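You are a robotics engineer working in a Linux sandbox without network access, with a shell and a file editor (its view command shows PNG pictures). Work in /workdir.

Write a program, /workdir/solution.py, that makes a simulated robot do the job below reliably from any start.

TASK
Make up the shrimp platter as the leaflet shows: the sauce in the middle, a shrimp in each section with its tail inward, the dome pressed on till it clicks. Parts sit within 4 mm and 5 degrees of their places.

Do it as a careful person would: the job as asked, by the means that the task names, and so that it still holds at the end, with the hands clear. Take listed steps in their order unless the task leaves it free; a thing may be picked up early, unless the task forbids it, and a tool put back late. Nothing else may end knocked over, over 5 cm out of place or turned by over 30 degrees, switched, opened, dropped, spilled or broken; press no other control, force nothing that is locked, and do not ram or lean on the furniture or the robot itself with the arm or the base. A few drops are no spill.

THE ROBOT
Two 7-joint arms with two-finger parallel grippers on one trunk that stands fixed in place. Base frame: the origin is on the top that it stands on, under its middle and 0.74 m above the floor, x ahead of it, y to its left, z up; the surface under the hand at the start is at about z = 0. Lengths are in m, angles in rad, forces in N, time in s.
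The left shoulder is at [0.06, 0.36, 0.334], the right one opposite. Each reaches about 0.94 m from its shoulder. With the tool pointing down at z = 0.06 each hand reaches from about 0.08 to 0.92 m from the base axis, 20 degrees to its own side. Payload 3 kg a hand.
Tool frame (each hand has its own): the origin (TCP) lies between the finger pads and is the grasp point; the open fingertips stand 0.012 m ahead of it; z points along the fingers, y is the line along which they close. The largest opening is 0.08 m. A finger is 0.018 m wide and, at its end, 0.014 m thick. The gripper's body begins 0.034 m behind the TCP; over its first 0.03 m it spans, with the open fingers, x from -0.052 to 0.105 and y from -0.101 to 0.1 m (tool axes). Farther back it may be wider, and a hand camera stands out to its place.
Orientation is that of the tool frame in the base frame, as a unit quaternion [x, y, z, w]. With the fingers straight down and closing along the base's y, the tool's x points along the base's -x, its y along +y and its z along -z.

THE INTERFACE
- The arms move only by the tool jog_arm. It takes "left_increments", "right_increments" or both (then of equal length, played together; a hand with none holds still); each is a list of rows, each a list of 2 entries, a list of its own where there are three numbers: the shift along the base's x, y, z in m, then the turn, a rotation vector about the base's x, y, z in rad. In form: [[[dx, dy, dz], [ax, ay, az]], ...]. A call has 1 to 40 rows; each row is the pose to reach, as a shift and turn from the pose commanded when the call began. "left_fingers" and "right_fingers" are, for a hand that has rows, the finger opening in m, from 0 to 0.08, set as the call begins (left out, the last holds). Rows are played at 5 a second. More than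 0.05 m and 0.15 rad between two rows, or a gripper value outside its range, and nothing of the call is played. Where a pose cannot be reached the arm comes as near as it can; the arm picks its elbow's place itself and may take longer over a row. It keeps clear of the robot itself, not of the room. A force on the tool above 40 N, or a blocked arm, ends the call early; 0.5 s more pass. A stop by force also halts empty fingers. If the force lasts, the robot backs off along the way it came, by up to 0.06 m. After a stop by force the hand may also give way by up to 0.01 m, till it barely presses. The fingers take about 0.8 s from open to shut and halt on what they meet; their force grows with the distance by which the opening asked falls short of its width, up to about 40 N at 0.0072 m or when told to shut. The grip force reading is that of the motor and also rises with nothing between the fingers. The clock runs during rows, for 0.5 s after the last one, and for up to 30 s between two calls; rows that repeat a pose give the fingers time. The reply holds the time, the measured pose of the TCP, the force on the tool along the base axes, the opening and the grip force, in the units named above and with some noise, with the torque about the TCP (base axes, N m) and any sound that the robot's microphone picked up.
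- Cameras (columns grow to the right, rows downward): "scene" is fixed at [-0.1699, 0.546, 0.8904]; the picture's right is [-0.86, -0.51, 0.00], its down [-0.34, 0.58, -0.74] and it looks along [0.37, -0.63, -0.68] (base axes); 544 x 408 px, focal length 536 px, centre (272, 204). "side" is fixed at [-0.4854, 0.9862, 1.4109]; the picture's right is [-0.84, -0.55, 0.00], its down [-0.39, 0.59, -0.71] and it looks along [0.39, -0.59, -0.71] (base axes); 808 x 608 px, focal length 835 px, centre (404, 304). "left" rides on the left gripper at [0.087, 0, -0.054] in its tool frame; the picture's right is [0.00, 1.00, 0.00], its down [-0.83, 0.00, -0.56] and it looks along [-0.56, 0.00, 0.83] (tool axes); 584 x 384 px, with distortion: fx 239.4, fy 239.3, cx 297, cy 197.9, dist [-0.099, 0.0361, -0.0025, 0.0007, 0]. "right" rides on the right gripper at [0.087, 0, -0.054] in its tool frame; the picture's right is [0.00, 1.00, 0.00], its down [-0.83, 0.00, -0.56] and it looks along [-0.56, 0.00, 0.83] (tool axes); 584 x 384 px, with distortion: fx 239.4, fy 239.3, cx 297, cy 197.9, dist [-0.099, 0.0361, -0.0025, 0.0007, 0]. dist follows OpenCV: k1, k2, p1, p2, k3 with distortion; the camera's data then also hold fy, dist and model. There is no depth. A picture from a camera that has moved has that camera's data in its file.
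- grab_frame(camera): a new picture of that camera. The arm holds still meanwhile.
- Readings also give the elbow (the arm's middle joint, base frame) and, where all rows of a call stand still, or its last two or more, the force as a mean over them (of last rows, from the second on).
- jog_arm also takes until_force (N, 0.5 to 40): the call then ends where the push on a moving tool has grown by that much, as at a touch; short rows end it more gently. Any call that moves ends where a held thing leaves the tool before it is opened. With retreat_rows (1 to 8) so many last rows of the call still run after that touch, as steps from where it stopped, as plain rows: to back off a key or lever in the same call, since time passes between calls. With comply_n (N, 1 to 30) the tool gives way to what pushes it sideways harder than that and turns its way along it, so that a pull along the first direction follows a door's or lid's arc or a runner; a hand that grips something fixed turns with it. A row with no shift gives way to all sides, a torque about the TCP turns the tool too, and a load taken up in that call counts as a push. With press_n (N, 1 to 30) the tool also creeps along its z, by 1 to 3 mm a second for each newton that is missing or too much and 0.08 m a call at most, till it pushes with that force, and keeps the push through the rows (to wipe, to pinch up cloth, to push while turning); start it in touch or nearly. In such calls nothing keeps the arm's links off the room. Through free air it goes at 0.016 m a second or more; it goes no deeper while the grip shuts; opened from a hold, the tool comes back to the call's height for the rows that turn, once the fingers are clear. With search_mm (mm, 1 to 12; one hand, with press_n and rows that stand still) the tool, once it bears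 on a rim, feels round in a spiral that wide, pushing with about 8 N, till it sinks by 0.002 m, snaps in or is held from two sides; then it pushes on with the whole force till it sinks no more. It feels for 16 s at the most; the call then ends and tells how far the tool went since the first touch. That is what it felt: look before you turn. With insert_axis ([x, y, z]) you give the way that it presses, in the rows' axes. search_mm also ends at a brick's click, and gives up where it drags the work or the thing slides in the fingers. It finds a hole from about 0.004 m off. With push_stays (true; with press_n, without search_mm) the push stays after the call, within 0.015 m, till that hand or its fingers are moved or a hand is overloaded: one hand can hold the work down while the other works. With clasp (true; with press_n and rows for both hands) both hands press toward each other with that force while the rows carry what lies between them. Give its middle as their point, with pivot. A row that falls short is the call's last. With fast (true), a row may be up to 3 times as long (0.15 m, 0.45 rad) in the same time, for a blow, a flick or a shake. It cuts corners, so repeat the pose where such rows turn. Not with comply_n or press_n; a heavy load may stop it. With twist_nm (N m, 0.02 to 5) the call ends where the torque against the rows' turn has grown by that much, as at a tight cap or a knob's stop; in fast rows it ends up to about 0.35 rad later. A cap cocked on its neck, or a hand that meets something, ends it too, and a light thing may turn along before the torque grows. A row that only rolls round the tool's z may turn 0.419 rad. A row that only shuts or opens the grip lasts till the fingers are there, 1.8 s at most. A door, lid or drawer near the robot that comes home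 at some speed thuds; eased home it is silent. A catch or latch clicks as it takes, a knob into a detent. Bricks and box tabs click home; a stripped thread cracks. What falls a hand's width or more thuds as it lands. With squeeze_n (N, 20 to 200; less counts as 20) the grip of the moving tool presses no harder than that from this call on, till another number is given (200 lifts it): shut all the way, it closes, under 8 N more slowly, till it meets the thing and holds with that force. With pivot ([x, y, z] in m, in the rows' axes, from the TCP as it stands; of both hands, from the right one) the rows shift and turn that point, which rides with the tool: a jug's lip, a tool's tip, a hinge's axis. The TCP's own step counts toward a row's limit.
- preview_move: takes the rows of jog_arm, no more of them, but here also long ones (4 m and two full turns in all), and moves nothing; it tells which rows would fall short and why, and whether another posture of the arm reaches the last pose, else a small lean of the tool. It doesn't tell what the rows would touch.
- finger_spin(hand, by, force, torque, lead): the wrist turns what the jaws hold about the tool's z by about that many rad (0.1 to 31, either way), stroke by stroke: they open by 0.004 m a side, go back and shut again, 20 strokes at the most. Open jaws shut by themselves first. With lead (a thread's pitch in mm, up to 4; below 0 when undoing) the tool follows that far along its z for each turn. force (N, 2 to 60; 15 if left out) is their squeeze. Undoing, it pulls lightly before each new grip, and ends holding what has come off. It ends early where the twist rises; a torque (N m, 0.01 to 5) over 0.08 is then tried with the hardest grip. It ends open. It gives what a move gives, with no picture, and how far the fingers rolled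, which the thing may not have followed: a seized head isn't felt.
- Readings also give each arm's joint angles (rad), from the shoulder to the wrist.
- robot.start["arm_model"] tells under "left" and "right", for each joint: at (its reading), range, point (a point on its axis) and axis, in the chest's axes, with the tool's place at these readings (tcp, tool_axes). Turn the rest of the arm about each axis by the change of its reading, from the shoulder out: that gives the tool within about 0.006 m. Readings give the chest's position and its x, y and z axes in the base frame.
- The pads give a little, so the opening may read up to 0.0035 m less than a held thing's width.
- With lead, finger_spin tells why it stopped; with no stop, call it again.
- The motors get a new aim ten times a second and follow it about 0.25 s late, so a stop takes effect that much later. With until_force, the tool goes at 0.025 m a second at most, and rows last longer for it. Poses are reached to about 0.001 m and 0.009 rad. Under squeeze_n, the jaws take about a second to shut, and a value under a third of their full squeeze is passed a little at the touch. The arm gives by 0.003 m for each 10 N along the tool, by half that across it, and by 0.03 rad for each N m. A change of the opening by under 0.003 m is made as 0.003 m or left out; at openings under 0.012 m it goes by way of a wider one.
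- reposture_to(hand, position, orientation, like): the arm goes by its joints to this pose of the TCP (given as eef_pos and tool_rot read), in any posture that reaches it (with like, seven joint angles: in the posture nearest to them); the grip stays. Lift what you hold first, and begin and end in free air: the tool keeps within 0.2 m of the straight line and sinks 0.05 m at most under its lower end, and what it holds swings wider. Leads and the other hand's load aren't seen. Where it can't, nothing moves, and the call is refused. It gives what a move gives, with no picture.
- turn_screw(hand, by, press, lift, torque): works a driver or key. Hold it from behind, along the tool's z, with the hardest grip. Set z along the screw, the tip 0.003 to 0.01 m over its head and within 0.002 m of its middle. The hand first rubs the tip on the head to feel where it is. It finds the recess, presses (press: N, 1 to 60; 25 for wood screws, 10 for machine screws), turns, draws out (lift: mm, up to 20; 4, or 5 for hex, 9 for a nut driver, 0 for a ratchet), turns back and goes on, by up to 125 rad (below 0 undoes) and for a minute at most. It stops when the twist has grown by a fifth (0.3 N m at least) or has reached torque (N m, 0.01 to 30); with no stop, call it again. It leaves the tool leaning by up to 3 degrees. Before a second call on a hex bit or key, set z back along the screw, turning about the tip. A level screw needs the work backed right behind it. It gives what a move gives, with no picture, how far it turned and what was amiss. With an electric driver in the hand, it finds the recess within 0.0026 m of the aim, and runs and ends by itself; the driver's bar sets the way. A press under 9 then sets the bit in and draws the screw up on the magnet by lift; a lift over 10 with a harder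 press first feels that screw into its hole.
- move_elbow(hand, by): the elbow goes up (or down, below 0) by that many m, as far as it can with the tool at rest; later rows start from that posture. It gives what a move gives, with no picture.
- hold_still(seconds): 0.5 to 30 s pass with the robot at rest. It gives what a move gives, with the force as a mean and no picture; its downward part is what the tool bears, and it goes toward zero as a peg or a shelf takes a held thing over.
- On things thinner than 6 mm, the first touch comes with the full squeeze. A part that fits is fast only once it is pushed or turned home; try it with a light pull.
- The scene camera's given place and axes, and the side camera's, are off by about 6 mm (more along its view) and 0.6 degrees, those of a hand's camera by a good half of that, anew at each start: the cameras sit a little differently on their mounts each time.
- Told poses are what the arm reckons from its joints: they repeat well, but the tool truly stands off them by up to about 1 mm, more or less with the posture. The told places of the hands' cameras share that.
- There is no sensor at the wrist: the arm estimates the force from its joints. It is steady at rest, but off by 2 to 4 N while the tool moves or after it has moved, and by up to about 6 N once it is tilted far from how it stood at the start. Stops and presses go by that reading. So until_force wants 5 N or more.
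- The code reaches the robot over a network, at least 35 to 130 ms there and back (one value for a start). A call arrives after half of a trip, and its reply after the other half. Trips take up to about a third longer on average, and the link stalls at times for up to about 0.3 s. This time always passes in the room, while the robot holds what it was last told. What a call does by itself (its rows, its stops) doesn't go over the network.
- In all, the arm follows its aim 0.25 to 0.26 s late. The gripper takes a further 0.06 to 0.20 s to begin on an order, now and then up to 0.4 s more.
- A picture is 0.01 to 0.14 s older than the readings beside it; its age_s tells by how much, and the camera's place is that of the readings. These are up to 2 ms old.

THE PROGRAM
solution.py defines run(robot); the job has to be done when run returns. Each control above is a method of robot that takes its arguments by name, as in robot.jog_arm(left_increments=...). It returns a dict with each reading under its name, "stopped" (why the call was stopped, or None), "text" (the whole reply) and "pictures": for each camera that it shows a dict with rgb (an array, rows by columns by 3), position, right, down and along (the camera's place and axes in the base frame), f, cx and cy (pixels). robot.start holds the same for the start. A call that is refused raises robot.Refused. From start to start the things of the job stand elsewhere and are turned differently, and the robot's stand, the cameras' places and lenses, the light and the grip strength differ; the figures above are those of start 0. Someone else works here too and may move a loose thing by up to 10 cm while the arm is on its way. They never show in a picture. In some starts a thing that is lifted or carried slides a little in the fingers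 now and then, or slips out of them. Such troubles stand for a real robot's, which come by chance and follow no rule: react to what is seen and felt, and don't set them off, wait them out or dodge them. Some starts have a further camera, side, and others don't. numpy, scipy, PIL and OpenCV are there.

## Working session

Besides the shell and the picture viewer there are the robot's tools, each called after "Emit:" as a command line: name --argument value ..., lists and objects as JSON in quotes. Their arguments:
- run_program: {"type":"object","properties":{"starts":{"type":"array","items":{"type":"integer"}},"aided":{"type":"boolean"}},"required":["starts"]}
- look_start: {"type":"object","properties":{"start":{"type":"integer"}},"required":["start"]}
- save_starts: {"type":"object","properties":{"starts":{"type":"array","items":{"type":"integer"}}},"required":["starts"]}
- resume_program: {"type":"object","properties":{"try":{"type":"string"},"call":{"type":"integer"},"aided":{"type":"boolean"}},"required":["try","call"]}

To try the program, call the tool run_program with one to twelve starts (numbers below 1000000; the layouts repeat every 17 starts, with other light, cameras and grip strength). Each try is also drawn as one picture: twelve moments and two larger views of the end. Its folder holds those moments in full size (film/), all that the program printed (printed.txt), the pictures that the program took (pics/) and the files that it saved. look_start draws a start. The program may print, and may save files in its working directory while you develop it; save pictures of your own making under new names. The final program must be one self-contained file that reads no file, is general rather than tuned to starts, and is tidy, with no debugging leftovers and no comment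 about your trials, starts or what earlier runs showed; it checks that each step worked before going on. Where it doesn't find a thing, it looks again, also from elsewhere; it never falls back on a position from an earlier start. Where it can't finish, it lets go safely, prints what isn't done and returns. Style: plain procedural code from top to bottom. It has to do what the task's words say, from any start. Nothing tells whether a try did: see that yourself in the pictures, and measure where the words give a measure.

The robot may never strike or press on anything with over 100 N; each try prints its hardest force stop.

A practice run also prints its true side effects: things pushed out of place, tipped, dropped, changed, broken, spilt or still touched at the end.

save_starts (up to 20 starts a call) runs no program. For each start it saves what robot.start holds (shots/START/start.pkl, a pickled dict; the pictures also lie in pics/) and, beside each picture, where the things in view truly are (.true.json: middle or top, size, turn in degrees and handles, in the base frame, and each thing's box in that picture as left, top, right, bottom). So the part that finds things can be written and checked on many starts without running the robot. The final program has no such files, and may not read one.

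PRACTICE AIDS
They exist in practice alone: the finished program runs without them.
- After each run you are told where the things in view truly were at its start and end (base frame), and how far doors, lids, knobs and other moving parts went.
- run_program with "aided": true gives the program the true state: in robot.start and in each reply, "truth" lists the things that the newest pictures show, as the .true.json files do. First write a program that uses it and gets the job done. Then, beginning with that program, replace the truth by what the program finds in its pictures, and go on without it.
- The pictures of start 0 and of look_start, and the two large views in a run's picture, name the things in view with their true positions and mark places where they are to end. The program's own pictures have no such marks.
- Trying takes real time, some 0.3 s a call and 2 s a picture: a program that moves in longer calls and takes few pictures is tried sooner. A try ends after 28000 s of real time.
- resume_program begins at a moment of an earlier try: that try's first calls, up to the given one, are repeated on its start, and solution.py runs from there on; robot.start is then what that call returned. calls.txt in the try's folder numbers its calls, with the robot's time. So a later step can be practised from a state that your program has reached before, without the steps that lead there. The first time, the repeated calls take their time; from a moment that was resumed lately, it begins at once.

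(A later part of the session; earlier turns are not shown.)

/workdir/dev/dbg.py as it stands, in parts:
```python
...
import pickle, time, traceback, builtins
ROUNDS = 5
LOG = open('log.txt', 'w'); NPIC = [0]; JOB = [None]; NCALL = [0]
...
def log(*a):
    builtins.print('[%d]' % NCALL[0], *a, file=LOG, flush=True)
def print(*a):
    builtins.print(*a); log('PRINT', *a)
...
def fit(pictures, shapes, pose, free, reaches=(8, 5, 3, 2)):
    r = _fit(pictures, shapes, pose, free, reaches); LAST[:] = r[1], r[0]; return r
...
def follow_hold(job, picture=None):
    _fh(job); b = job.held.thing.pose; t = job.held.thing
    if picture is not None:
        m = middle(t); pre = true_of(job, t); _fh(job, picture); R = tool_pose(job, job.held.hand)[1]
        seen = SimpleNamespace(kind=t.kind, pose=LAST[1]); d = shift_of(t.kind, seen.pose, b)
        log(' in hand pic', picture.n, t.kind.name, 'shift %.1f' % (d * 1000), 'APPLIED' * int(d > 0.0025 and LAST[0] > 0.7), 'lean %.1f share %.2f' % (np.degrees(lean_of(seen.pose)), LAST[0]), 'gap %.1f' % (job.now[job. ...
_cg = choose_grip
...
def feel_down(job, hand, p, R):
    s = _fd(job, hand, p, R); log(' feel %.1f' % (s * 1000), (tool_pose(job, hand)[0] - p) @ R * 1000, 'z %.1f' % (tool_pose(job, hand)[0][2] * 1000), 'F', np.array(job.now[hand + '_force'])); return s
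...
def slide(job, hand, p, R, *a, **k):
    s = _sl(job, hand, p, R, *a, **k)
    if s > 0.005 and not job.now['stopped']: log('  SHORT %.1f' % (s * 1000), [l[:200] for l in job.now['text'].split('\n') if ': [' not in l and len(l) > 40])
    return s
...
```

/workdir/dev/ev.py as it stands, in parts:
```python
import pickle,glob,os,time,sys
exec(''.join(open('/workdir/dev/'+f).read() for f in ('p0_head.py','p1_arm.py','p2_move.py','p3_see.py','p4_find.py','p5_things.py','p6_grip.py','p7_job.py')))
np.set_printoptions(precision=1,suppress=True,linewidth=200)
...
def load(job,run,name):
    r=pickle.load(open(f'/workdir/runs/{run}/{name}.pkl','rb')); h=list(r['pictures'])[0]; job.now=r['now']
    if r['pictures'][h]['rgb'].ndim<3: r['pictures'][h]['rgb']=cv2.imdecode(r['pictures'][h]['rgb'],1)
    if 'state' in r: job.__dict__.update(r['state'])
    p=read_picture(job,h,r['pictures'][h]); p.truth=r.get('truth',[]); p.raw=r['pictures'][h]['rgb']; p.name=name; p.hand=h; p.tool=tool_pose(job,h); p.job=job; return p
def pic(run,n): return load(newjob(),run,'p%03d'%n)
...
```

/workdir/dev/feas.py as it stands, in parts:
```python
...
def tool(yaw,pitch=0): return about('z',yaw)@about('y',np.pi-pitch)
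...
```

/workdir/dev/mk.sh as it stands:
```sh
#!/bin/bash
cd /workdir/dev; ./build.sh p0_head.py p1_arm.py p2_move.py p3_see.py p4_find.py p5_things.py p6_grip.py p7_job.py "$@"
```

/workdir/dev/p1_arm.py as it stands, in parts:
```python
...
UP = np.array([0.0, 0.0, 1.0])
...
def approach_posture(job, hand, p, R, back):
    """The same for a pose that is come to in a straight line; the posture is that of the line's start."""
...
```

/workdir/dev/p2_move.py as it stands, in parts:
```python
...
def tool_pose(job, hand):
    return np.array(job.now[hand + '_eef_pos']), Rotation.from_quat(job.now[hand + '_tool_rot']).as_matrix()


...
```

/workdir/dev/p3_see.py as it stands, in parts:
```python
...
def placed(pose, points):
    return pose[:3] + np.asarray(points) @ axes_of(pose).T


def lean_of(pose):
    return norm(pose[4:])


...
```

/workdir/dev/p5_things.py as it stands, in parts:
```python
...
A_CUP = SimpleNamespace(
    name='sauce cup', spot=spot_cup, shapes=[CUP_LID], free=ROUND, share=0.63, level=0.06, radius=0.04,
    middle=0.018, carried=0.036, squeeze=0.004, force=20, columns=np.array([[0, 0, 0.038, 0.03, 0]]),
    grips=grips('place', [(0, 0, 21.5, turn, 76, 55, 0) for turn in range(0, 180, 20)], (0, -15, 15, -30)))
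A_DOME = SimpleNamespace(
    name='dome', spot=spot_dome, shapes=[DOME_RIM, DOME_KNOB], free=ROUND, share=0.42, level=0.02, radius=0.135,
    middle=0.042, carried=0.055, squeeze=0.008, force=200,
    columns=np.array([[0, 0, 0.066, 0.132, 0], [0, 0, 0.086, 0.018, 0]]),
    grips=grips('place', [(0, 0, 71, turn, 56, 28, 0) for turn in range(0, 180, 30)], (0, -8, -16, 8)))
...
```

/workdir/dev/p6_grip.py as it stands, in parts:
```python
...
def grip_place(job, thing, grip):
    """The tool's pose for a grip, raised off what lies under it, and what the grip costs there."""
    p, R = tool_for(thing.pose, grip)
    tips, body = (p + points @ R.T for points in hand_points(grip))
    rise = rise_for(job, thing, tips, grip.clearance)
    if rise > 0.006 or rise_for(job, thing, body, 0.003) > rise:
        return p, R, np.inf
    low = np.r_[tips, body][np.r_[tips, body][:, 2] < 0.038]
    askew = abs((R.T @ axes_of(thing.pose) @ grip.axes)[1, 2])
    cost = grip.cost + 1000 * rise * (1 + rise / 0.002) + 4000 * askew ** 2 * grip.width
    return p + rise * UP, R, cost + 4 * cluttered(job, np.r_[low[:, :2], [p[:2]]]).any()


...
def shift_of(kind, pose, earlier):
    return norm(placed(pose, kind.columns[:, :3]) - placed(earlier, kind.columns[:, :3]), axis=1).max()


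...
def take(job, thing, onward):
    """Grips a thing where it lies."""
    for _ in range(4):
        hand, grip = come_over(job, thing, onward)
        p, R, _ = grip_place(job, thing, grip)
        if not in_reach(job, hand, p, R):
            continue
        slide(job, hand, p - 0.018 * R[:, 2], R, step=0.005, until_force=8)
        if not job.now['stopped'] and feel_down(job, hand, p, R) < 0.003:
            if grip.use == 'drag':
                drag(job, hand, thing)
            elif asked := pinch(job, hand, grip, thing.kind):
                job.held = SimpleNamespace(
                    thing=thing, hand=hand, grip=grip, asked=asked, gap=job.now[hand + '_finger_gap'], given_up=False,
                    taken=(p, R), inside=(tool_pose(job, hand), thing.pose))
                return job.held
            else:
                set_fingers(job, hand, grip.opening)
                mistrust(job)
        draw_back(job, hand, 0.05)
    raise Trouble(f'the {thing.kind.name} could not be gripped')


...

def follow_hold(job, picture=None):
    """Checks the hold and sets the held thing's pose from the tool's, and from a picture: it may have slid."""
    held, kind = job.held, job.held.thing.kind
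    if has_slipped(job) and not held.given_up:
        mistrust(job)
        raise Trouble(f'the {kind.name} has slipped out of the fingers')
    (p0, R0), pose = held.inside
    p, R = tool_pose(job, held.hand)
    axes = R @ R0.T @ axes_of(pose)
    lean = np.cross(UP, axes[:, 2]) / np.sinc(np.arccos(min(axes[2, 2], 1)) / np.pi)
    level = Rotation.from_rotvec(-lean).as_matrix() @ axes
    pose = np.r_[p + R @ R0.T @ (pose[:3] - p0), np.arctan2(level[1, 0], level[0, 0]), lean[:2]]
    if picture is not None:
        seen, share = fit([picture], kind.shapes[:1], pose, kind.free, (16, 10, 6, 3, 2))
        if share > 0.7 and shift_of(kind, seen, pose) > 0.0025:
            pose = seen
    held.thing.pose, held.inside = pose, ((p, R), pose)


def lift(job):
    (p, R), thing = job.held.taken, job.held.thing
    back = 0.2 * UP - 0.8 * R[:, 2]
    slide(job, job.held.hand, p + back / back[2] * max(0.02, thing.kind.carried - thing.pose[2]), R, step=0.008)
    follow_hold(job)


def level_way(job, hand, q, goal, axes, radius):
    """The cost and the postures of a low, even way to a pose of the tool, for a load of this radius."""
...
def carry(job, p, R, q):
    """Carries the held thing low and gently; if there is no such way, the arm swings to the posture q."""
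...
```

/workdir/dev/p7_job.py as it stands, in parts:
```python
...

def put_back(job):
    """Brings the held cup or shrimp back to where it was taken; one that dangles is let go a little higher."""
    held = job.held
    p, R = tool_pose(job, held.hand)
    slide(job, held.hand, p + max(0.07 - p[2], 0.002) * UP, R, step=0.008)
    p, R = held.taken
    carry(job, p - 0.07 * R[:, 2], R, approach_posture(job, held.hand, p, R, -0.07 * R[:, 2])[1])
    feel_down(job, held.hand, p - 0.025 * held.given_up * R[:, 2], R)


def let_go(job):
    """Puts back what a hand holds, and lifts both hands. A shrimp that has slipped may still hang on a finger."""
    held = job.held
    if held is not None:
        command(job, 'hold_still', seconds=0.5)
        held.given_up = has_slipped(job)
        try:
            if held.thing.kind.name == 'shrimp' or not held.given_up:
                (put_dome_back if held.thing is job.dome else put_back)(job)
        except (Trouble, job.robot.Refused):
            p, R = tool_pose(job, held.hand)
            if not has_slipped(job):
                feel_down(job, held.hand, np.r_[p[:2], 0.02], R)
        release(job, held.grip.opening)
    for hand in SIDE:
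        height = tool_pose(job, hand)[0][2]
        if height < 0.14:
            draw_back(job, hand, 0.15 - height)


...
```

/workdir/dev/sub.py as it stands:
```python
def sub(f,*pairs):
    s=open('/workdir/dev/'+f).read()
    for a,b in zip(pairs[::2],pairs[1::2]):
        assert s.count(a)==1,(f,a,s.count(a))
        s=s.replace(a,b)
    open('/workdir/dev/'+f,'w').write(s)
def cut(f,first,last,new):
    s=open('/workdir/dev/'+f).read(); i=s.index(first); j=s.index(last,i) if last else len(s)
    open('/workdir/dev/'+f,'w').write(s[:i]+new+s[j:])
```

View /workdir/dev/m1.png

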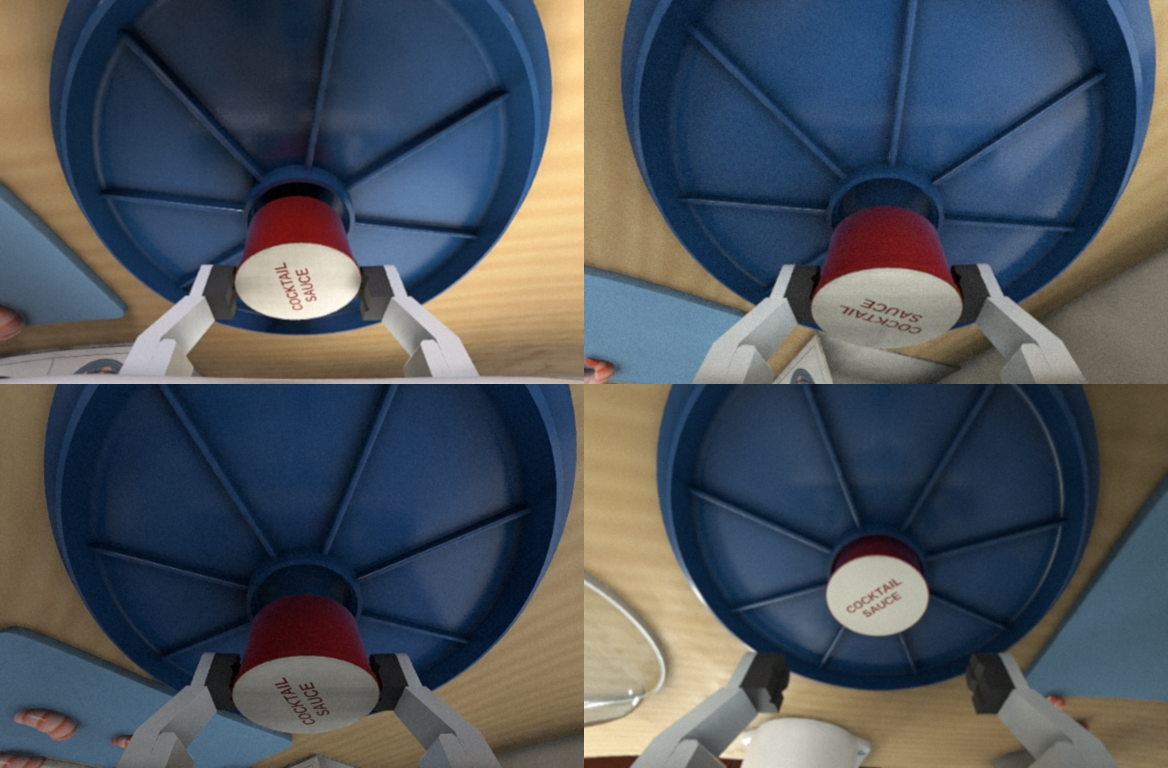

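```bash
cd /workdir/dev && grep -h "in hand pic" ../runs/0[23]*/log.txt | sed 's/in hand pic//; s/yaw 0.0//g; s/  */ /g' | grep "dome" | cut -c1-140 | tail -22; cat > /tmp/e.py <<'E'
import sys; sys.path.insert(0,'/workdir/dev')
from sub import *
sub('p6_grip.py','''def follow_hold(job, picture=None):
''','''def seen_in_hand(picture, kind, pose):
    """A held thing's pose: as reckoned, unless the picture clearly shows that it has slid down or turned."""
    near, share = fit([picture], kind.shapes[:1], pose, kind.free, (3, 2))
    fits = [fit([picture], kind.shapes[:1], pose - [0, 0, slid, 0, 0, 0], kind.free, (16, 10, 6, 3, 2))
            for slid in (0, 0.007, 0.014)]
    seen, best = max(fits + [(near, share)], key=lambda entry: entry[1])
    unmoved = share if shift_of(kind, near, pose) < 0.0025 else 0
    return seen if best > max(0.7, unmoved + 0.15) and shift_of(kind, seen, pose) > 0.0025 else pose


def follow_hold(job, picture=None):
''','''        seen, share = fit([picture], kind.shapes[:1], pose, kind.free, (16, 10, 6, 3, 2))
        if share > 0.7 and shift_of(kind, seen, pose) > 0.0025:
            pose = seen
''','''        pose = seen_in_hand(picture, kind, pose)
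''',
'''    (p, R), thing = job.held.taken, job.held.thing
    back = 0.2 * UP - 0.8 * R[:, 2]
    slide(job, job.held.hand, p + back / back[2] * max(0.02, thing.kind.carried - thing.pose[2]), R, step=0.008)
''','''    slide(job, job.held.hand, *job.held.lifted, step=0.008)
''',
'''                job.held = SimpleNamespace(
                    thing=thing, hand=hand, grip=grip, asked=asked, gap=job.now[hand + '_finger_gap'], given_up=False,
                    taken=(p, R), inside=(tool_pose(job, hand), thing.pose))
''','''                back = 0.2 * UP - 0.8 * R[:, 2]
                back *= max(0.02, thing.kind.carried - thing.pose[2]) / back[2]
                job.held = SimpleNamespace(
                    thing=thing, hand=hand, grip=grip, asked=asked, gap=job.now[hand + '_finger_gap'], given_up=False,
                    taken=(p, R), lifted=(p + back, R), inside=(tool_pose(job, hand), thing.pose))
''',"rise / 0.002)","rise / 0.0015)")
cut('p7_job.py','def put_back','def let_go','''def put_back(job):
    """Brings the held cup or shrimp back to where it was taken; one that dangles is let go a little higher."""
    held = job.held
    (p, R), (over, axes) = tool_pose(job, held.hand), held.lifted
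    slide(job, held.hand, p + max(over[2] - p[2], 0.002) * UP, R, step=0.008)
    p, R = held.taken
    carry(job, over, axes, approach_posture(job, held.hand, p, R, over - p)[1])
    feel_down(job, held.hand, p - 0.025 * held.given_up * R[:, 2], R)


''')
sub('p5_things.py','carried=0.036','carried=0.04','(0, 0, 21.5, turn','(0, 0, 20, turn')
sub('dbg.py',"""        seen = SimpleNamespace(kind=t.kind, pose=LAST[1]); d = shift_of(t.kind, seen.pose, b)
""","""        seen = SimpleNamespace(kind=t.kind, pose=t.pose); d = shift_of(t.kind, seen.pose, b)
""","int(d > 0.0025 and LAST[0] > 0.7)","int(d > 0.0025)")
E
python /tmp/e.py; ./mk.sh dbg.py; cat > t1.py <<'E'
from ev import *
import re
for f in sorted(glob.glob('/workdir/runs/0[23]*/log.txt')):
    run=f.split('/')[3]
    if run<'024': continue
    for n,what in re.findall(r'in hand pic (\d+) (sauce|dome)',open(f).read()):
        r=pickle.load(open(f'/workdir/runs/{run}/p%03d.pkl'%int(n),'rb')); p=pic(run,int(n)); kind=A_CUP if what=='sauce' else A_DOME
        (p0,R0),pose=r['held'][0]; pose=pose.copy(); pose[:3]=p.tool[0]+p.tool[1]@R0.T@(pose[:3]-p0)
        s=seen_in_hand(p,kind,pose); o=[o for o in p.truth if ('cocktail' if what=='sauce' else 'dome') in o['name']]
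        if not o: continue
        e0=(placed(pose,kind.middle*UP)-o[0]['centre'])*1000; e1=(placed(s,kind.middle*UP)-o[0]['centre'])*1000
        if s is not pose or norm(e0)>2.5: print(run,n,what,'APPLIED'*(s is not pose),e0,e1,o[0]['tilt'],np.degrees(lean_of(s)).round(1),flush=True)
E
python t1.py
```

```text
[713] 108 dome shift 1.0 lean 0.2 share 0.96 gap 29.0 | before err [-0.1 -0.4 -0.5] tilt 0 | seen err [ 0.8 -0.3 -0.8] tilt 0
[619] 99 dome shift 0.8 lean 0.2 share 0.84 gap 28.8 | before err [-0.6 0.3 0.2] tilt 0 | seen err [ 0.1 0.1 -0.1] tilt 0
[552] 85 dome shift 0.5 lean 0.1 share 0.98 gap 29.0 | before err [ 0.7 -0.3 0.3] tilt 0 | seen err [ 0.6 -0.2 -0.1] tilt 0
[511] 83 dome shift 0.9 lean 0.1 share 0.99 gap 29.0 | before err [ 0.4 0.5 -0.6] tilt 0 | seen err [ 0.3 -0.1 -1.3] tilt 0
[548] 87 dome shift 1.0 lean 0.1 share 0.90 gap 28.9 | before err [ 1.2 1.4 -0.1] tilt 0 | seen err [ 1.5 0.5 -0.3] tilt 0
[605] 100 dome shift 1.6 lean 0.2 share 0.92 gap 29.1 | before err [ 0.8 0.2 -0.4] tilt 0 | seen err [-0.2 0.7 -1.3] tilt 0
[173] 27 dome shift 1.5 lean 0.4 share 0.94 gap 28.8 | before err [-0.1 0. 0.5] tilt 0 | seen err [-1.3 0.4 0.1] tilt 0
[420] 62 dome shift 1.5 lean 0.2 share 0.94 gap 28.8 | before err [-0.4 0.8 0.3] tilt 0 | seen err [-0.5 -0.4 -0.4] tilt 0
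[385] 59 dome shift 1.2 lean 0.3 share 0.94 gap 28.8 | before err [-0.3 -0. 0.4] tilt 0 | seen err [-0.4 -0.7 -0.5] tilt 0
[439] 68 dome shift 8.3 lean 2.8 share 0.60 gap 28.6 | before err [-0.7 -0.4 0.4] tilt 0 | seen err [ 0. -6.4 2.3] tilt 0
[238] 43 dome shift 1.0 lean 0.2 share 0.90 gap 29.1 | before err [ 0.2 -1.1 0.5] tilt 0 | seen err [ 1. -1. 0.] tilt 0
[578] 94 dome shift 0.4 lean 0.0 share 0.92 gap 29.0 | before err [ 0.4 -0.3 0.4] tilt 0 | seen err [0.5 0.1 0.3] tilt 0
[390] 60 dome shift 1.4 lean 0.4 share 0.96 gap 28.7 | before err [ 1.2 0.7 -0.1] tilt 0 | seen err [ 0.9 -0.3 -0.5] tilt 0
[421] 63 dome shift 0.7 lean 0.2 share 0.93 gap 28.9 | before err [-0. -0. -0.2] tilt 0 | seen err [-0.3 0.5 -0.3] tilt 0
[484] 74 dome shift 1.7 lean 0.1 share 0.96 gap 28.8 | before err [-0.5 -0.2 -0.2] tilt 0 | seen err [-0.1 1.2 -1. ] tilt 0
[544] 77 dome shift 1.1 lean 0.3 share 1.00 gap 28.9 | before err [0.7 0.3 0.2] tilt 0 | seen err [ 0.8 0.3 -0.9] tilt 0
[430] 62 dome shift 1.6 lean 0.2 share 0.94 gap 29.2 | before err [ 0.1 -0.3 0.4] tilt 0 | seen err [ 0.8 -1.5 -0.2] tilt 0
[636] 98 dome shift 0.8 lean 0.7 share 0.95 gap 29.0 | before err [ 0.3 0.5 -0.3] tilt 1 | seen err [-0.2 0.3 -1. ] tilt 1
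039_start217 14 sauce APPLIED [-1.1  0.1 12.1] [-0.1 -0.8  0.6] 2 1.7
```

```bash
cd /workdir/dev && sed -i 's/^ROUNDS = 5/ROUNDS = 9/' dbg.py && ./mk.sh dbg.py
```

```text
(no output)
```

Emit:
run_program --starts '[204,206,207,208,209,210]' --aided true

```text
start 204: the program ran to its end; ended at 703 s after 473 calls; force stops 0; side effects: none; picture: runs/040_start204/film.png
truly, at the start (base frame, m): blue shrimp platter middle [0.357, -0.011, 0.012], turned -91.0 degrees; cocktail sauce cup middle [0.48, -0.218, 0.026], turned -102.0 degrees; cooked shrimp middle [0.106, -0.104, 0.008], turned -106.0 degrees; cooked shrimp middle [0.131, -0.224, 0.008], turned 96.0 degrees; cooked shrimp middle [0.487, -0.483, 0.008], turned -27.0 degrees; cooked shrimp middle [0.412, -0.306, 0.016], turned 139.0 degrees; cooked shrimp middle [0.269, -0.211, 0.016], turned 107.0 degrees; cooked shrimp middle [0.264, -0.421, 0.016], turned -67.0 degrees; cooked shrimp middle [0.489, -0.302, 0.016], turned 170.0 degrees; cooked shrimp middle [0.259, -0.327, 0.016], turned 15.0 degrees; clear platter dome middle [0.347, 0.299, 0.042], turned 86.0 degrees; shrimp platter leaflet middle [0.633, -0.394, 0.133], turned -90.0 degrees; chicken piece middle [0.367, -0.51, 0.02], turned -97.0 degrees; blue cutting board middle [0.358, -0.31, 0.004], turned -90.0 degrees; chicken piece middle [0.367, -0.571, 0.02], turned -71.0 degrees; celery piece middle [0.306, -0.51, 0.017], turned -75.0 degrees
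truly, at the end (base frame, m): blue shrimp platter middle [0.357, -0.011, 0.012], turned -91.0 degrees; cocktail sauce cup middle [0.357, -0.008, 0.025], turned 121.0 degrees; cooked shrimp middle [0.296, -0.072, 0.015], turned -136.0 degrees; cooked shrimp middle [0.27, -0.012, 0.015], turned 177.0 degrees; cooked shrimp middle [0.357, 0.077, 0.015], turned 88.0 degrees; cooked shrimp middle [0.443, -0.01, 0.015], turned -2.0 degrees; cooked shrimp middle [0.295, 0.05, 0.015], turned 133.0 degrees; cooked shrimp middle [0.357, -0.097, 0.015], turned -90.0 degrees; cooked shrimp middle [0.418, -0.072, 0.015], turned -46.0 degrees; cooked shrimp middle [0.418, 0.051, 0.015], turned 42.0 degrees; clear platter dome middle [0.357, -0.011, 0.056], turned 86.0 degrees; blue cutting board middle [0.358, -0.31, 0.004], turned -90.0 degrees
truly, parts that move: third window sash turns from 0 (shut) to 80 (open) degrees: 0 at the start, 0 to 0 on the way, 0 at the end; small cooker dial turns from 0 (shut) to 180 (open) degrees: 0 at the start, 0 to 0 on the way, 0 at the end
the sauce cup has slipped out of the fingers; looking again
The shrimp platter is made up and its dome has clicked home.
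VERDICT  cup 3.0 z25 0.7/0/0 0.6/-2/0 1.4/-1/0 0.9/-1/0 0.3/-1/0 0.9/1/0 0.7/0/0 0.3/-2/0 dome 0.0 z56
calls 473 pics 74 time 703 cpu 57

start 206: the program ran to its end; ended at 860 s after 575 calls; force stops 0; side effects: none; picture: runs/040_start206/film.png
truly, at the start (base frame, m): blue shrimp platter middle [0.375, 0.188, 0.012], turned 91.0 degrees; cocktail sauce cup middle [0.391, -0.205, 0.026], turned 53.0 degrees; cooked shrimp middle [0.133, -0.059, 0.012], turned 114.0 degrees; cooked shrimp middle [0.322, -0.299, 0.008], turned -177.0 degrees; cooked shrimp middle [0.137, -0.148, 0.013], turned 80.0 degrees; cooked shrimp middle [0.214, -0.205, 0.016], turned 99.0 degrees; cooked shrimp middle [0.289, -0.201, 0.016], turned 173.0 degrees; cooked shrimp middle [0.412, -0.323, 0.008], turned -177.0 degrees; cooked shrimp middle [0.211, -0.027, 0.016], turned 83.0 degrees; cooked shrimp middle [0.258, -0.118, 0.016], turned -140.0 degrees; clear platter dome middle [0.318, 0.508, 0.042], turned -21.0 degrees; shrimp platter leaflet middle [0.592, -0.265, 0.133], turned -90.0 degrees; blue cutting board middle [0.286, -0.139, 0.004], turned -90.0 degrees
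truly, at the end (base frame, m): blue shrimp platter middle [0.376, 0.188, 0.012], turned 91.0 degrees; cocktail sauce cup middle [0.376, 0.19, 0.025], turned -37.0 degrees; cooked shrimp middle [0.289, 0.184, 0.015], turned -179.0 degrees; cooked shrimp middle [0.312, 0.248, 0.015], turned 135.0 degrees; cooked shrimp middle [0.372, 0.275, 0.015], turned 90.0 degrees; cooked shrimp middle [0.463, 0.192, 0.015], turned 1.0 degrees; cooked shrimp middle [0.441, 0.13, 0.015], turned -44.0 degrees; cooked shrimp middle [0.381, 0.102, 0.015], turned -90.0 degrees; cooked shrimp middle [0.318, 0.125, 0.015], turned -132.0 degrees; cooked shrimp middle [0.435, 0.252, 0.015], turned 44.0 degrees; clear platter dome middle [0.376, 0.188, 0.056], turned -21.0 degrees; blue cutting board middle [0.289, -0.139, 0.004], turned -90.0 degrees
truly, parts that move: third window sash turns from 0 (shut) to 80 (open) degrees: 0 at the start, 0 to 0 on the way, 0 at the end; treat box lid flap turns from 90 (shut) to 0 (open) degrees: 0 at the start, 0 to 0 on the way, 0 at the end; treat box right lid wing turns from 90 (shut) to 0 (open) degrees: 0 at the start, 0 to 0 on the way, 0 at the end
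the shrimp has slipped out of the fingers; looking again
The shrimp platter is made up and its dome has clicked home.
VERDICT  cup 2.0 z25 0.6/0/0 1.2/-1/0 0.6/-1/0 0.6/0/0 1.5/0/0 1.6/-1/0 1.1/2/0 0.3/-2/0 dome 0.0 z56
calls 575 pics 88 time 860 cpu 74

start 207: the program ran to its end; ended at 895 s after 566 calls; force stops 0; side effects: none; picture: runs/040_start207/film.png
truly, at the start (base frame, m): blue shrimp platter middle [0.269, 0.2, 0.012], turned 88.0 degrees; cocktail sauce cup middle [0.203, -0.083, 0.026], turned 27.0 degrees; cooked shrimp middle [0.405, -0.343, 0.008], turned -166.0 degrees; cooked shrimp middle [0.371, 0.011, 0.008], turned -162.0 degrees; cooked shrimp middle [0.242, 0.005, 0.008], turned 152.0 degrees; cooked shrimp middle [0.469, 0.2, 0.008], turned 16.0 degrees; cooked shrimp middle [0.4, -0.185, 0.016], turned 107.0 degrees; cooked shrimp middle [0.034, -0.186, 0.008], turned 167.0 degrees; cooked shrimp middle [0.485, 0.009, 0.008], turned -43.0 degrees; cooked shrimp middle [0.3, -0.225, 0.016], turned -31.0 degrees; clear platter dome middle [0.354, 0.514, 0.042], turned 7.0 degrees; shrimp platter leaflet middle [0.592, -0.265, 0.133], turned -90.0 degrees; blue cutting board middle [0.308, -0.16, 0.004], turned -90.0 degrees; chicken piece middle [0.317, -0.36, 0.02], turned -97.0 degrees
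truly, at the end (base frame, m): blue shrimp platter middle [0.269, 0.2, 0.012], turned 88.0 degrees; cocktail sauce cup middle [0.268, 0.2, 0.025], turned 27.0 degrees; cooked shrimp middle [0.208, 0.14, 0.015], turned -137.0 degrees; cooked shrimp middle [0.267, 0.114, 0.015], turned -91.0 degrees; cooked shrimp middle [0.329, 0.262, 0.015], turned 42.0 degrees; cooked shrimp middle [0.269, 0.288, 0.015], turned 86.0 degrees; cooked shrimp middle [0.355, 0.2, 0.015], turned 0.0 degrees; cooked shrimp middle [0.181, 0.201, 0.015], turned 177.0 degrees; cooked shrimp middle [0.206, 0.262, 0.015], turned 133.0 degrees; cooked shrimp middle [0.33, 0.139, 0.015], turned -48.0 degrees; clear platter dome middle [0.269, 0.2, 0.056], turned -62.0 degrees; blue cutting board middle [0.308, -0.16, 0.004], turned -90.0 degrees
truly, parts that move: third window sash turns from 0 (shut) to 80 (open) degrees: 0 at the start, 0 to 0 on the way, 0 at the end
the arm is blocked; looking again
the shrimp has slipped out of the fingers; looking again
The shrimp platter is made up and its dome has clicked home.
VERDICT  cup 1.0 z25 1.2/0/0 1.2/1/0 2.5/-1/0 1.6/-2/0 1.3/2/0 1.3/-1/0 2.4/0/0 1.1/-1/0 dome 0.0 z56
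calls 560 pics 86 time 894 cpu 99

start 208: the program ran to its end; ended at 720 s after 531 calls; force stops 0; side effects: none; picture: runs/040_start208/film.png
truly, at the start (base frame, m): blue shrimp platter middle [0.38, 0.084, 0.012], turned -88.0 degrees; cocktail sauce cup middle [0.435, -0.203, 0.026], turned 7.0 degrees; cooked shrimp middle [0.262, -0.098, 0.016], turned 16.0 degrees; cooked shrimp middle [0.121, -0.106, 0.008], turned 14.0 degrees; cooked shrimp middle [0.268, -0.291, 0.016], turned 5.0 degrees; cooked shrimp middle [0.376, -0.119, 0.016], turned -142.0 degrees; cooked shrimp middle [0.489, -0.394, 0.008], turned 30.0 degrees; cooked shrimp middle [0.359, -0.291, 0.016], turned -10.0 degrees; cooked shrimp middle [0.065, -0.223, 0.008], turned -8.0 degrees; cooked shrimp middle [0.492, -0.28, 0.016], turned -168.0 degrees; clear platter dome middle [0.322, 0.418, 0.042], turned -69.0 degrees; shrimp platter leaflet middle [0.647, -0.303, 0.133], turned -89.0 degrees; chicken piece middle [0.367, -0.41, 0.02], turned -97.0 degrees; blue cutting board middle [0.358, -0.21, 0.004], turned -90.0 degrees; chicken piece middle [0.367, -0.471, 0.02], turned -71.0 degrees; celery piece middle [0.306, -0.41, 0.017], turned -75.0 degrees
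truly, at the end (base frame, m): blue shrimp platter middle [0.38, 0.084, 0.012], turned -88.0 degrees; cocktail sauce cup middle [0.38, 0.084, 0.025], turned 97.0 degrees; cooked shrimp middle [0.323, 0.019, 0.015], turned -134.0 degrees; cooked shrimp middle [0.293, 0.078, 0.015], turned -179.0 degrees; cooked shrimp middle [0.467, 0.091, 0.015], turned 1.0 degrees; cooked shrimp middle [0.445, 0.027, 0.015], turned -41.0 degrees; cooked shrimp middle [0.314, 0.142, 0.015], turned 137.0 degrees; cooked shrimp middle [0.436, 0.15, 0.015], turned 45.0 degrees; cooked shrimp middle [0.385, -0.003, 0.015], turned -86.0 degrees; cooked shrimp middle [0.374, 0.171, 0.015], turned 94.0 degrees; clear platter dome middle [0.38, 0.084, 0.056], turned -69.0 degrees; blue cutting board middle [0.358, -0.21, 0.004], turned -90.0 degrees
truly, parts that move: small cooker dial turns from 0 (shut) to 180 (open) degrees: 0 at the start, 0 to 0 on the way, 0 at the end; third window sash turns from 0 (shut) to 80 (open) degrees: 0 at the start, 0 to 0 on the way, 0 at the end
The shrimp platter is made up and its dome has clicked home.
VERDICT  cup 0.0 z25 0.7/-1/0 1.1/-1/0 2.0/-1/0 0.7/2/0 1.3/0/0 2.1/-2/0 0.4/2/0 1.1/2/0 dome 0.0 z56
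calls 531 pics 81 time 720 cpu 49

start 209: the program ran to its end; ended at 695 s after 498 calls; force stops 0; side effects: none; picture: runs/040_start209/film.png
truly, at the start (base frame, m): blue shrimp platter middle [0.365, 0.148, 0.012], turned -93.0 degrees; cocktail sauce cup middle [0.44, -0.102, 0.026], turned 82.0 degrees; cooked shrimp middle [0.449, -0.325, 0.008], turned 2.0 degrees; cooked shrimp middle [0.258, -0.175, 0.016], turned -113.0 degrees; cooked shrimp middle [0.238, -0.262, 0.016], turned -65.0 degrees; cooked shrimp middle [0.302, -0.052, 0.016], turned -96.0 degrees; cooked shrimp middle [0.344, -0.156, 0.016], turned 11.0 degrees; cooked shrimp middle [0.338, -0.273, 0.016], turned 83.0 degrees; cooked shrimp middle [0.194, -0.069, 0.014], turned -31.0 degrees; cooked shrimp middle [0.451, -0.207, 0.016], turned -18.0 degrees; clear platter dome middle [0.327, 0.444, 0.042], turned -85.0 degrees; shrimp platter leaflet middle [0.643, -0.197, 0.133], turned -88.0 degrees; chicken piece middle [0.367, -0.36, 0.02], turned -97.0 degrees; blue cutting board middle [0.344, -0.159, 0.004], turned -89.0 degrees; chicken piece middle [0.367, -0.421, 0.02], turned -70.0 degrees; celery piece middle [0.306, -0.36, 0.017], turned -75.0 degrees
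truly, at the end (base frame, m): blue shrimp platter middle [0.365, 0.148, 0.012], turned -93.0 degrees; cocktail sauce cup middle [0.365, 0.147, 0.025], turned 172.0 degrees; cooked shrimp middle [0.304, 0.211, 0.015], turned 132.0 degrees; cooked shrimp middle [0.429, 0.207, 0.015], turned 43.0 degrees; cooked shrimp middle [0.366, 0.235, 0.015], turned 85.0 degrees; cooked shrimp middle [0.364, 0.06, 0.015], turned -91.0 degrees; cooked shrimp middle [0.426, 0.085, 0.015], turned -46.0 degrees; cooked shrimp middle [0.452, 0.144, 0.015], turned -3.0 degrees; cooked shrimp middle [0.278, 0.149, 0.015], turned 178.0 degrees; cooked shrimp middle [0.302, 0.087, 0.015], turned -138.0 degrees; clear platter dome middle [0.365, 0.148, 0.056], turned -84.0 degrees; blue cutting board middle [0.344, -0.159, 0.004], turned -89.0 degrees; shrimp platter leaflet middle [0.643, -0.197, 0.133], turned -88.0 degrees
truly, parts that move: third window sash turns from 0 (shut) to 80 (open) degrees: 0 at the start, 0 to 0 on the way, 0 at the end
The shrimp platter is made up and its dome has clicked home.
VERDICT  cup 1.0 z25 1.5/0/0 1.0/1/0 1.6/-2/0 2.0/2/0 1.5/2/0 1.5/0/0 1.6/1/0 1.5/0/0 dome 0.0 z56
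calls 498 pics 76 time 695 cpu 52

start 210: the program ran to its end; ended at 805 s after 519 calls; force stops 0; side effects: none; picture: runs/040_start210/film.png
truly, at the start (base frame, m): blue shrimp platter middle [0.341, 0.171, 0.012], turned -92.0 degrees; cocktail sauce cup middle [0.488, -0.092, 0.026], turned -147.0 degrees; cooked shrimp middle [0.121, 0.024, 0.008], turned -132.0 degrees; cooked shrimp middle [0.268, -0.24, 0.016], turned 19.0 degrees; cooked shrimp middle [0.495, -0.204, 0.016], turned -77.0 degrees; cooked shrimp middle [0.319, -0.016, 0.016], turned 175.0 degrees; cooked shrimp middle [0.179, -0.195, 0.008], turned -166.0 degrees; cooked shrimp middle [0.277, -0.148, 0.016], turned -104.0 degrees; cooked shrimp middle [0.354, -0.134, 0.016], turned 177.0 degrees; cooked shrimp middle [0.434, -0.207, 0.016], turned -81.0 degrees; clear platter dome middle [0.393, 0.499, 0.042], turned -108.0 degrees; shrimp platter leaflet middle [0.642, -0.215, 0.133], turned -90.0 degrees; chicken piece middle [0.367, -0.31, 0.02], turned -97.0 degrees; blue cutting board middle [0.358, -0.11, 0.004], turned -90.0 degrees
truly, at the end (base frame, m): blue shrimp platter middle [0.341, 0.171, 0.012], turned -92.0 degrees; cocktail sauce cup middle [0.342, 0.171, 0.025], turned 88.0 degrees; cooked shrimp middle [0.254, 0.171, 0.015], turned 177.0 degrees; cooked shrimp middle [0.279, 0.11, 0.015], turned -137.0 degrees; cooked shrimp middle [0.341, 0.259, 0.015], turned 87.0 degrees; cooked shrimp middle [0.402, 0.231, 0.015], turned 44.0 degrees; cooked shrimp middle [0.281, 0.233, 0.015], turned 132.0 degrees; cooked shrimp middle [0.401, 0.109, 0.015], turned -47.0 degrees; cooked shrimp middle [0.428, 0.169, 0.015], turned -3.0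 degrees; cooked shrimp middle [0.34, 0.084, 0.015], turned -92.0 degrees; clear platter dome middle [0.341, 0.171, 0.056], turned -109.0 degrees; blue cutting board middle [0.358, -0.11, 0.004], turned -90.0 degrees
truly, parts that move: small cooker dial turns from 0 (shut) to 180 (open) degrees: 0 at the start, 0 to 0 on the way, 0 at the end
the shrimp is not where it was seen; looking again
no hand can get at the shrimp; looking again
The shrimp platter is made up and its dome has clicked home.
VERDICT  cup 1.0 z25 1.1/-1/0 0.4/0/0 1.6/-1/0 1.2/1/0 0.6/-1/0 0.6/0/0 1.0/-1/0 0.3/0/0 dome 0.0 z56
calls 518 pics 84 time 805 cpu 81
```

```bash
cd /workdir/dev && for r in 206 207 210; do echo == $r; W=190 ./lg 040_start$r 0 2000 "PRINT\|STOP\|SHORT\|REFUSED\|REACH\|fetch\|drag\|turn \|feel [2-9]\|feel 1[0-9]\|op 27" | cut -c1-175 | head -32; done; W=170 ./lg 040_start204 45 150 "cup\|PRINT\|STOP\|lifted" | cut -c1-150
```

```text
== 206
[61] feel 8.2 [-0.2 -0.3 -8. ] z 44.5 F [0.4 1.4 1. ]
[214] CH (0.142 -0.148 0.004 y79.4 l26.5) left fetch [ 18. -14. 7.] op 31 dir 0 pitch -24 cost 7.3 rise 0.0 [ 1.5 0.3 -0.1 2.3 -0. 0.5 1.3]
[218] CH (0.141 -0.147 0.004 y78.5 l20.7) left place op 27 dir -85 pitch 0 follow 0.30 cost 3.1 rise 1.0 [ 0.6 0.6 0.9 2.3 -1.1 0.8 0.7]
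[223] CH (0.141 -0.147 0.005 y79.4 l22.9) left place op 27 dir -85 pitch 0 follow 0.30 cost 6.1 rise 2.0 [ 0.5 0.7 1. 2.2 -1.2 0.9 0.7]
[236] CH (0.141 -0.147 0.005 y79.2 l23.8) left fetch [ 18. -11. 7.] op 31 dir -165 pitch 12 cost 6.0 rise 0.0 [ 0.9 0.3 0.5 2.4 -0.8 0.5 -1. ]
[288] CH (0.323 -0.298 0.000 y-175.7) left place op 27 dir -85 pitch -12 follow 0.30 cost 2.5 rise 0.0 [ 0.9 0.8 0.3 1.5 -0. 0.8 1.2]
[302] feel 4.2 [-0. -0.5 -4.2] z 19.4 F [-0.4 1.3 1.4]
[303] CH (0.322 -0.298 0.000 y-177.1) left place op 27 dir 95 pitch 0 follow 0.30 cost 1.5 rise 0.0 [ 1.2 0.8 0. 1.6 0. 0.7 -1.8]
[314] feel 2.5 [ 0.3 0.5 -2.4] z 17.9 F [-2.6 0. 3.3]
[332] CH (0.136 -0.059 0.003 y114.1 l13.5) right place op 27 dir 95 pitch 0 follow 0.30 cost 2.8 rise 0.8 [ 1.8 -0. -0.4 2.9 -0.4 0.4 -0.3]
[360] STOP jog_arm stopped in row 4 (right hand): the held thing left the tool
[360] PRINT the shrimp has slipped out of the fingers
[421] CH (0.382 0.102 0.007 y-91.7) right place op 27 dir -85 pitch 0 follow 0.30 cost 1.5 rise 0.0 [ 1.2 0.4 -0.2 2.2 0. 0.5 -0.6]
[570] STOP jog_arm 'snap' {'press_n': 26, 'insert_axis': [0, 0, -1]}
[573] SHORT 6.3 []
[575] PRINT The shrimp platter is made up and its dome has clicked home.
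[575] PRINT VERDICT cup 2.0 z25 0.6/0/0 1.2/-1/0 0.6/-1/0 0.6/0/0 1.5/0/0 1.6/-1/0 1.1/2/0 0.3/-2/0 dome 0.0 z56
[575] PRINT calls 575 pics 88 time 860 cpu 74
== 207
[149] CH (0.242 0.005 0.000 y152.7) right place op 27 dir 95 pitch 0 follow 0.30 cost 2.6 rise 0.7 [ 1.2 0.2 -0. 2.6 0. 0.5 -1.6]
[263] CH (0.033 -0.185 0.000 y168.3) left fetch [ 19. -10. 7.] op 32 dir -150 pitch 0 cost 5.3 rise 0.0 [-0.2 -1.1 1.9 2.2 1.3 1.1 -0.4]
[287] REF it found no way there [ 1. -0.5 -0.1 1.4 0.6 0.4 -1.2]
[287] REF it found no way there [ 1.2 -0.4 0.5 1.3 0.5 0.4 -1.2]
[288] REF it found no way there [ 1.2 -0.4 0.5 1.3 0.5 0.4 -1.2]
[289] REF it found no way there [ 1.2 -0.4 0.5 1.3 0.5 0.4 -1.2]
[290] REF it found no way there [ 1.2 -0.4 0.5 1.3 0.5 0.4 -1.2]
[291] SHORT 36.5 ["left hand out of reach, approached as far as the arm can: row 2 (row 2: the arm would meet the robot's body; short by 0.019 m and 0.035 rad)"]
[291] PRINT the arm is blocked
[353] CH (0.034 -0.184 0.000 y-179.3) left fetch [ 18. -14. 7.] op 31 dir 180 pitch 0 cost 5.3 rise 0.0 [-0.2 -1.2 1.8 2.2 1.4 1.2 -0.7]
[372] REF it found no way there [ 1.1 0.4 0. 2.2 -0. 0.5 1.7]
[376] STOP jog_arm stopped in row 5 (left hand): the held thing left the tool
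[376] PRINT the shrimp has slipped out of the fingers
[555] STOP jog_arm 'snap' {'press_n': 26, 'insert_axis': [0, 0, -1]}
[560] PRINT The shrimp platter is made up and its dome has clicked home.
[560] PRINT VERDICT cup 1.0 z25 1.2/0/0 1.2/1/0 2.5/-1/0 1.6/-2/0 1.3/2/0 1.3/-1/0 2.4/0/0 1.1/-1/0 dome 0.0 z56
[560] PRINT calls 560 pics 86 time 894 cpu 99
== 210
[80] feel 4.6 [-0.8 -1.1 -5.1] z 47.8 F [-0.1 0.7 0.5]
[113] PRINT the shrimp is not where it was seen
[275] CH (0.494 -0.203 0.008 y-76.3) right place op 27 dir -85 pitch -12 follow 0.30 cost 2.5 rise 0.0 [ 1.2 0.3 -0.7 2.6 -0.1 0.3 -1.3]
[290] feel 4.5 [-0.1 0.2 -4.6] z 27.7 F [-1.1 -0.2 0.2]
[291] CH (0.494 -0.204 0.008 y-76.1) left place op 27 dir -85 pitch -12 follow 0.30 cost 2.5 rise 0.0 [ 0.9 0.7 -0. 1.8 -0. 0.4 -3.4]
[305] feel 3.2 [ 0.3 0.4 -3.3] z 26.5 F [-2. 3.5 1.7]
[306] CH (0.494 -0.204 0.008 y-76.4) right fetch [ 18. -11. 7.] op 31 dir -165 pitch 0 cost 5.0 rise 0.0 [ 0.3 0.2 -0. 2.6 0. 0.4 -0.2]
[377] feel 10.6 [ 0.3 -0.6 -10.4] z 25.9 F [-0.5 3.4 2.3]
[396] REF it found no way there [ 1.1 0.3 -0.1 2.3 -1.1 0.2 -0.8]
[433] PRINT no hand can get at the shrimp
[513] STOP jog_arm 'snap' {'press_n': 26, 'insert_axis': [0, 0, -1]}
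[518] PRINT The shrimp platter is made up and its dome has clicked home.
[518] PRINT VERDICT cup 1.0 z25 1.1/-1/0 0.4/0/0 1.6/-1/0 1.2/1/0 0.6/-1/0 0.6/0/0 1.0/-1/0 0.3/0/0 dome 0.0 z56
[518] PRINT calls 518 pics 84 time 805 cpu 81
[52] choose sauce cup (0.478 -0.216 0.006 y0.0) left place [ 0. 0. 20.] op 76 dir 80 pitch 0 cost 0.0 rise 0.0 [ 0.9 0.8 0. 1.5 -0. 0.9 0.8]
[57] locate sauce cup pic [12] (0.480 -0.217 0.008 y0.0) moved 4.0 share 1.00 err [0.9 0.2 0. ] yaw 0.0 
[60] locate sauce cup pic [13] (0.481 -0.217 0.008 y0.0) moved 0.4 share 1.00 err [1.3 0.3 0. ] yaw 0.0 
[65] STOP jog_arm stopped in row 5 (left hand): the held thing left the tool
[65] lifted gap 51.2 0 N
[65] PRINT the sauce cup has slipped out of the fingers
[117] choose sauce cup (0.480 -0.216 0.006 y0.0) left place [ 0. 0. 20.] op 76 dir 120 pitch 0 cost 0.0 rise 0.0 [ 0.9 0.8 0. 1.5 -0. 0.9 1.5]
[122] locate sauce cup pic [26] (0.481 -0.215 0.008 y0.0) moved 2.8 share 1.00 err [1.9 1.3 0. ] yaw 0.0 
[125] locate sauce cup pic [27] (0.482 -0.215 0.008 y0.0) moved 0.2 share 0.98 err [2.1 1.4 0. ] yaw 0.0 
[130] lifted gap 55.1 20 N
[139] IH 28 sauce cup shift 0.0 lean 0.3 share 0.62 gap 55.1 | before err [-0.1 -1.4 0.4] yaw 0.0 | seen err [-0.1 -1.4 0.4] yaw 0.0
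[145] locate sauce cup pic [29] (0.355 -0.008 0.007 y-135.1) moved 1.7 share 0.99 err [-1.1 -0.8 -0. ] yaw 0.0 REL [-0.8 1.9] -0.0
```

```bash
cd /workdir/dev && W=175 ./lg 040_start210 105 113; W=175 ./lg 040_start210 275 433 | grep -v "PP\|lifted\|fingers 2[6]" | head -60
```

```text
[107] PP [18] (0.340 0.170 0.000 y-2.0) [0. 0.] share 0.79
[109] feel 0.4 [-0.2 -0.3 -0.3] z 26.3 F [-0.8 1. 0.2]
[110] fingers 26.0 -> 25.8 0 N
[113] PP [19] (0.340 0.170 0.000 y-2.0) [0. 0.] share 0.98
[113] LS [19] (0.427 0.169 0.011 y-2.0 l0.1) moved 0.0 share 0.63 err [-0.9 0.4 4.4] yaw 1.0 REL [ 0.2 -0.3] -0.0
[113] PRINT the shrimp is not where it was seen
[275] LS [47] (0.282 0.114 -0.002 y-137.2 l4.4) moved 14.0 share 0.75 err [ 3. 4.5 -9.1] yaw -0.2 REL [-5.5 -0.7] -0.2
[275] CH (0.494 -0.203 0.008 y-76.3) right place op 27 dir -85 pitch -12 follow 0.30 cost 2.5 rise 0.0 [ 1.2 0.3 -0.7 2.6 -0.1 0.3 -1.3]
[283] LS [48] (0.494 -0.204 0.008 y-76.3) moved 0.8 share 0.96 err [-0.4 -0.5 0. ] yaw 0.7 
[286] LS [49] (0.494 -0.204 0.008 y-76.1) moved 0.3 share 0.93 err [-0.7 -0.6 0. ] yaw 0.9 
[290] feel 4.5 [-0.1 0.2 -4.6] z 27.7 F [-1.1 -0.2 0.2]
[291] CH (0.494 -0.204 0.008 y-76.1) left place op 27 dir -85 pitch -12 follow 0.30 cost 2.5 rise 0.0 [ 0.9 0.7 -0. 1.8 -0. 0.4 -3.4]
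[298] LS [50] (0.495 -0.204 0.008 y-76.5) moved 0.8 share 0.97 err [ 0. -0.2 0. ] yaw 0.5 
[301] LS [51] (0.494 -0.204 0.008 y-76.4) moved 0.3 share 0.92 err [-0.2 -0.5 0. ] yaw 0.6 
[305] feel 3.2 [ 0.3 0.4 -3.3] z 26.5 F [-2. 3.5 1.7]
[306] CH (0.494 -0.204 0.008 y-76.4) right fetch [ 18. -11. 7.] op 31 dir -165 pitch 0 cost 5.0 rise 0.0 [ 0.3 0.2 -0. 2.6 0. 0.4 -0.2]
[313] LS [52] (0.493 -0.204 0.008 y-76.9) moved 1.6 share 0.94 err [-1.7 -0.7 0. ] yaw 0.1 
[316] LS [53] (0.493 -0.205 0.008 y-76.8) moved 0.5 share 0.91 err [-1.6 -1.2 0. ] yaw 0.2 
[319] feel 0.8 [-0.6 -0.5 -0.1] z 23.6 F [-1. -0.3 0.5]
[320] fingers 14.0 -> 17.6 14 N
[332] feel 0.4 [ 0.2 -0.4 -0. ] z 25.7 F [-0.4 0.6 0.3]
[333] fingers 31.0 -> 30.7 0 N
[334] CH (0.340 -0.060 0.008 y99.3) right place op 30 dir 95 pitch 0 cost 0.0 rise 0.0 [ 0.8 0.1 0. 2.7 -0. 0.3 -1. ]
[339] LS [54] (0.339 -0.060 0.008 y101.9) moved 0.9 share 0.99 err [-0.1 -0.9 0. ] yaw -0.1 
[342] LS [55] (0.340 -0.061 0.008 y101.8) moved 0.2 share 0.98 err [ 0. -1.2 0. ] yaw -0.2 
[345] feel 0.3 [ 0. -0.2 -0.2] z 23.7 F [0.9 0. 1.3]
[346] fingers 13.0 -> 19.6 19 N
[358] feel 0.8 [-0.7 0.2 -0.2] z 26.2 F [ 0. -0.8 0.4]
[362] LS [57] (0.341 0.258 0.007 y85.9) moved 3.3 share 0.89 err [ 0.4 -0.9 0. ] yaw -1.1 REL [ 0.9 -0. ] -2.1
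[362] CH (0.180 -0.194 0.000 y-166.5) left place op 30 dir 95 pitch 0 cost 0.0 rise 0.0 [ 1.4 0.5 -0. 2.1 0. 0.5 -1.5]
[370] LS [58] (0.179 -0.194 0.000 y-166.7) moved 0.4 share 0.97 err [0.7 0.1 0. ] yaw -0.7 
[373] LS [59] (0.179 -0.194 0.000 y-166.8) moved 0.2 share 0.99 err [0.6 0.3 0. ] yaw -0.8 
[377] feel 10.6 [ 0.3 -0.6 -10.4] z 25.9 F [-0.5 3.4 2.3]
[378] CH (0.179 -0.194 0.000 y-166.8) right place op 30 dir 95 pitch 8 cost 0.7 rise 0.0 [ 1.4 0.2 -0.8 2.7 -2.6 -0.4 -0.2]
[387] LS [60] (0.179 -0.194 0.000 y-166.4) moved 0.4 share 0.98 err [0.3 0.4 0. ] yaw -0.4 
[390] LS [61] (0.179 -0.194 0.000 y-166.7) moved 0.3 share 0.98 err [-0. 0.5 0. ] yaw -0.7 
[393] feel 0.7 [ 0.5 -0.5 0.3] z 15.1 F [-0.1 -0.8 1.3]
[394] fingers 13.0 -> 19.5 19 N
[395] way cost inf 0
[396] REF it found no way there [ 1.1 0.3 -0.1 2.3 -1.1 0.2 -0.8]
[404] feel 0.7 [-0.1 -0.2 0.6] z 26.6 F [0. 0. 0.5]
[408] LS [63] (0.281 0.233 0.007 y131.3) moved 4.7 share 0.97 err [ 0. -0.8 0. ] yaw -0.7 REL [-0.4 -1.3] -1.7
[408] CH (0.121 0.024 0.000 y-129.5) right place op 30 dir 95 pitch 8 cost 0.7 rise 0.0 [ 0.7 0.2 0.6 2.6 -0.1 0.5 -2.7]
[412] LS [64] (0.120 0.024 0.000 y-131.3) moved 1.2 share 0.97 err [-0.5 0.6 0. ] yaw 0.7 
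[415] LS [65] (0.120 0.024 0.000 y-131.8) moved 0.0 share 1.00 err [-0.4 0.7 0. ] yaw 0.2 
[418] feel 1.2 [-0.1 1. 0.6] z 14.8 F [-1. -0.1 0.3]
[419] fingers 13.0 -> 19.6 19 N
[429] feel 0.7 [ 0.4 -0.1 -0.6] z 27.6 F [-1.6 -0.2 0.8]
[433] LS [67] (0.254 0.170 0.007 y177.0) moved 5.7 share 0.99 err [ 0.3 -0.2 0. ] yaw -0.0 REL [-0.6 0.9] -1.0
[433] PRINT no hand can get at the shrimp
```

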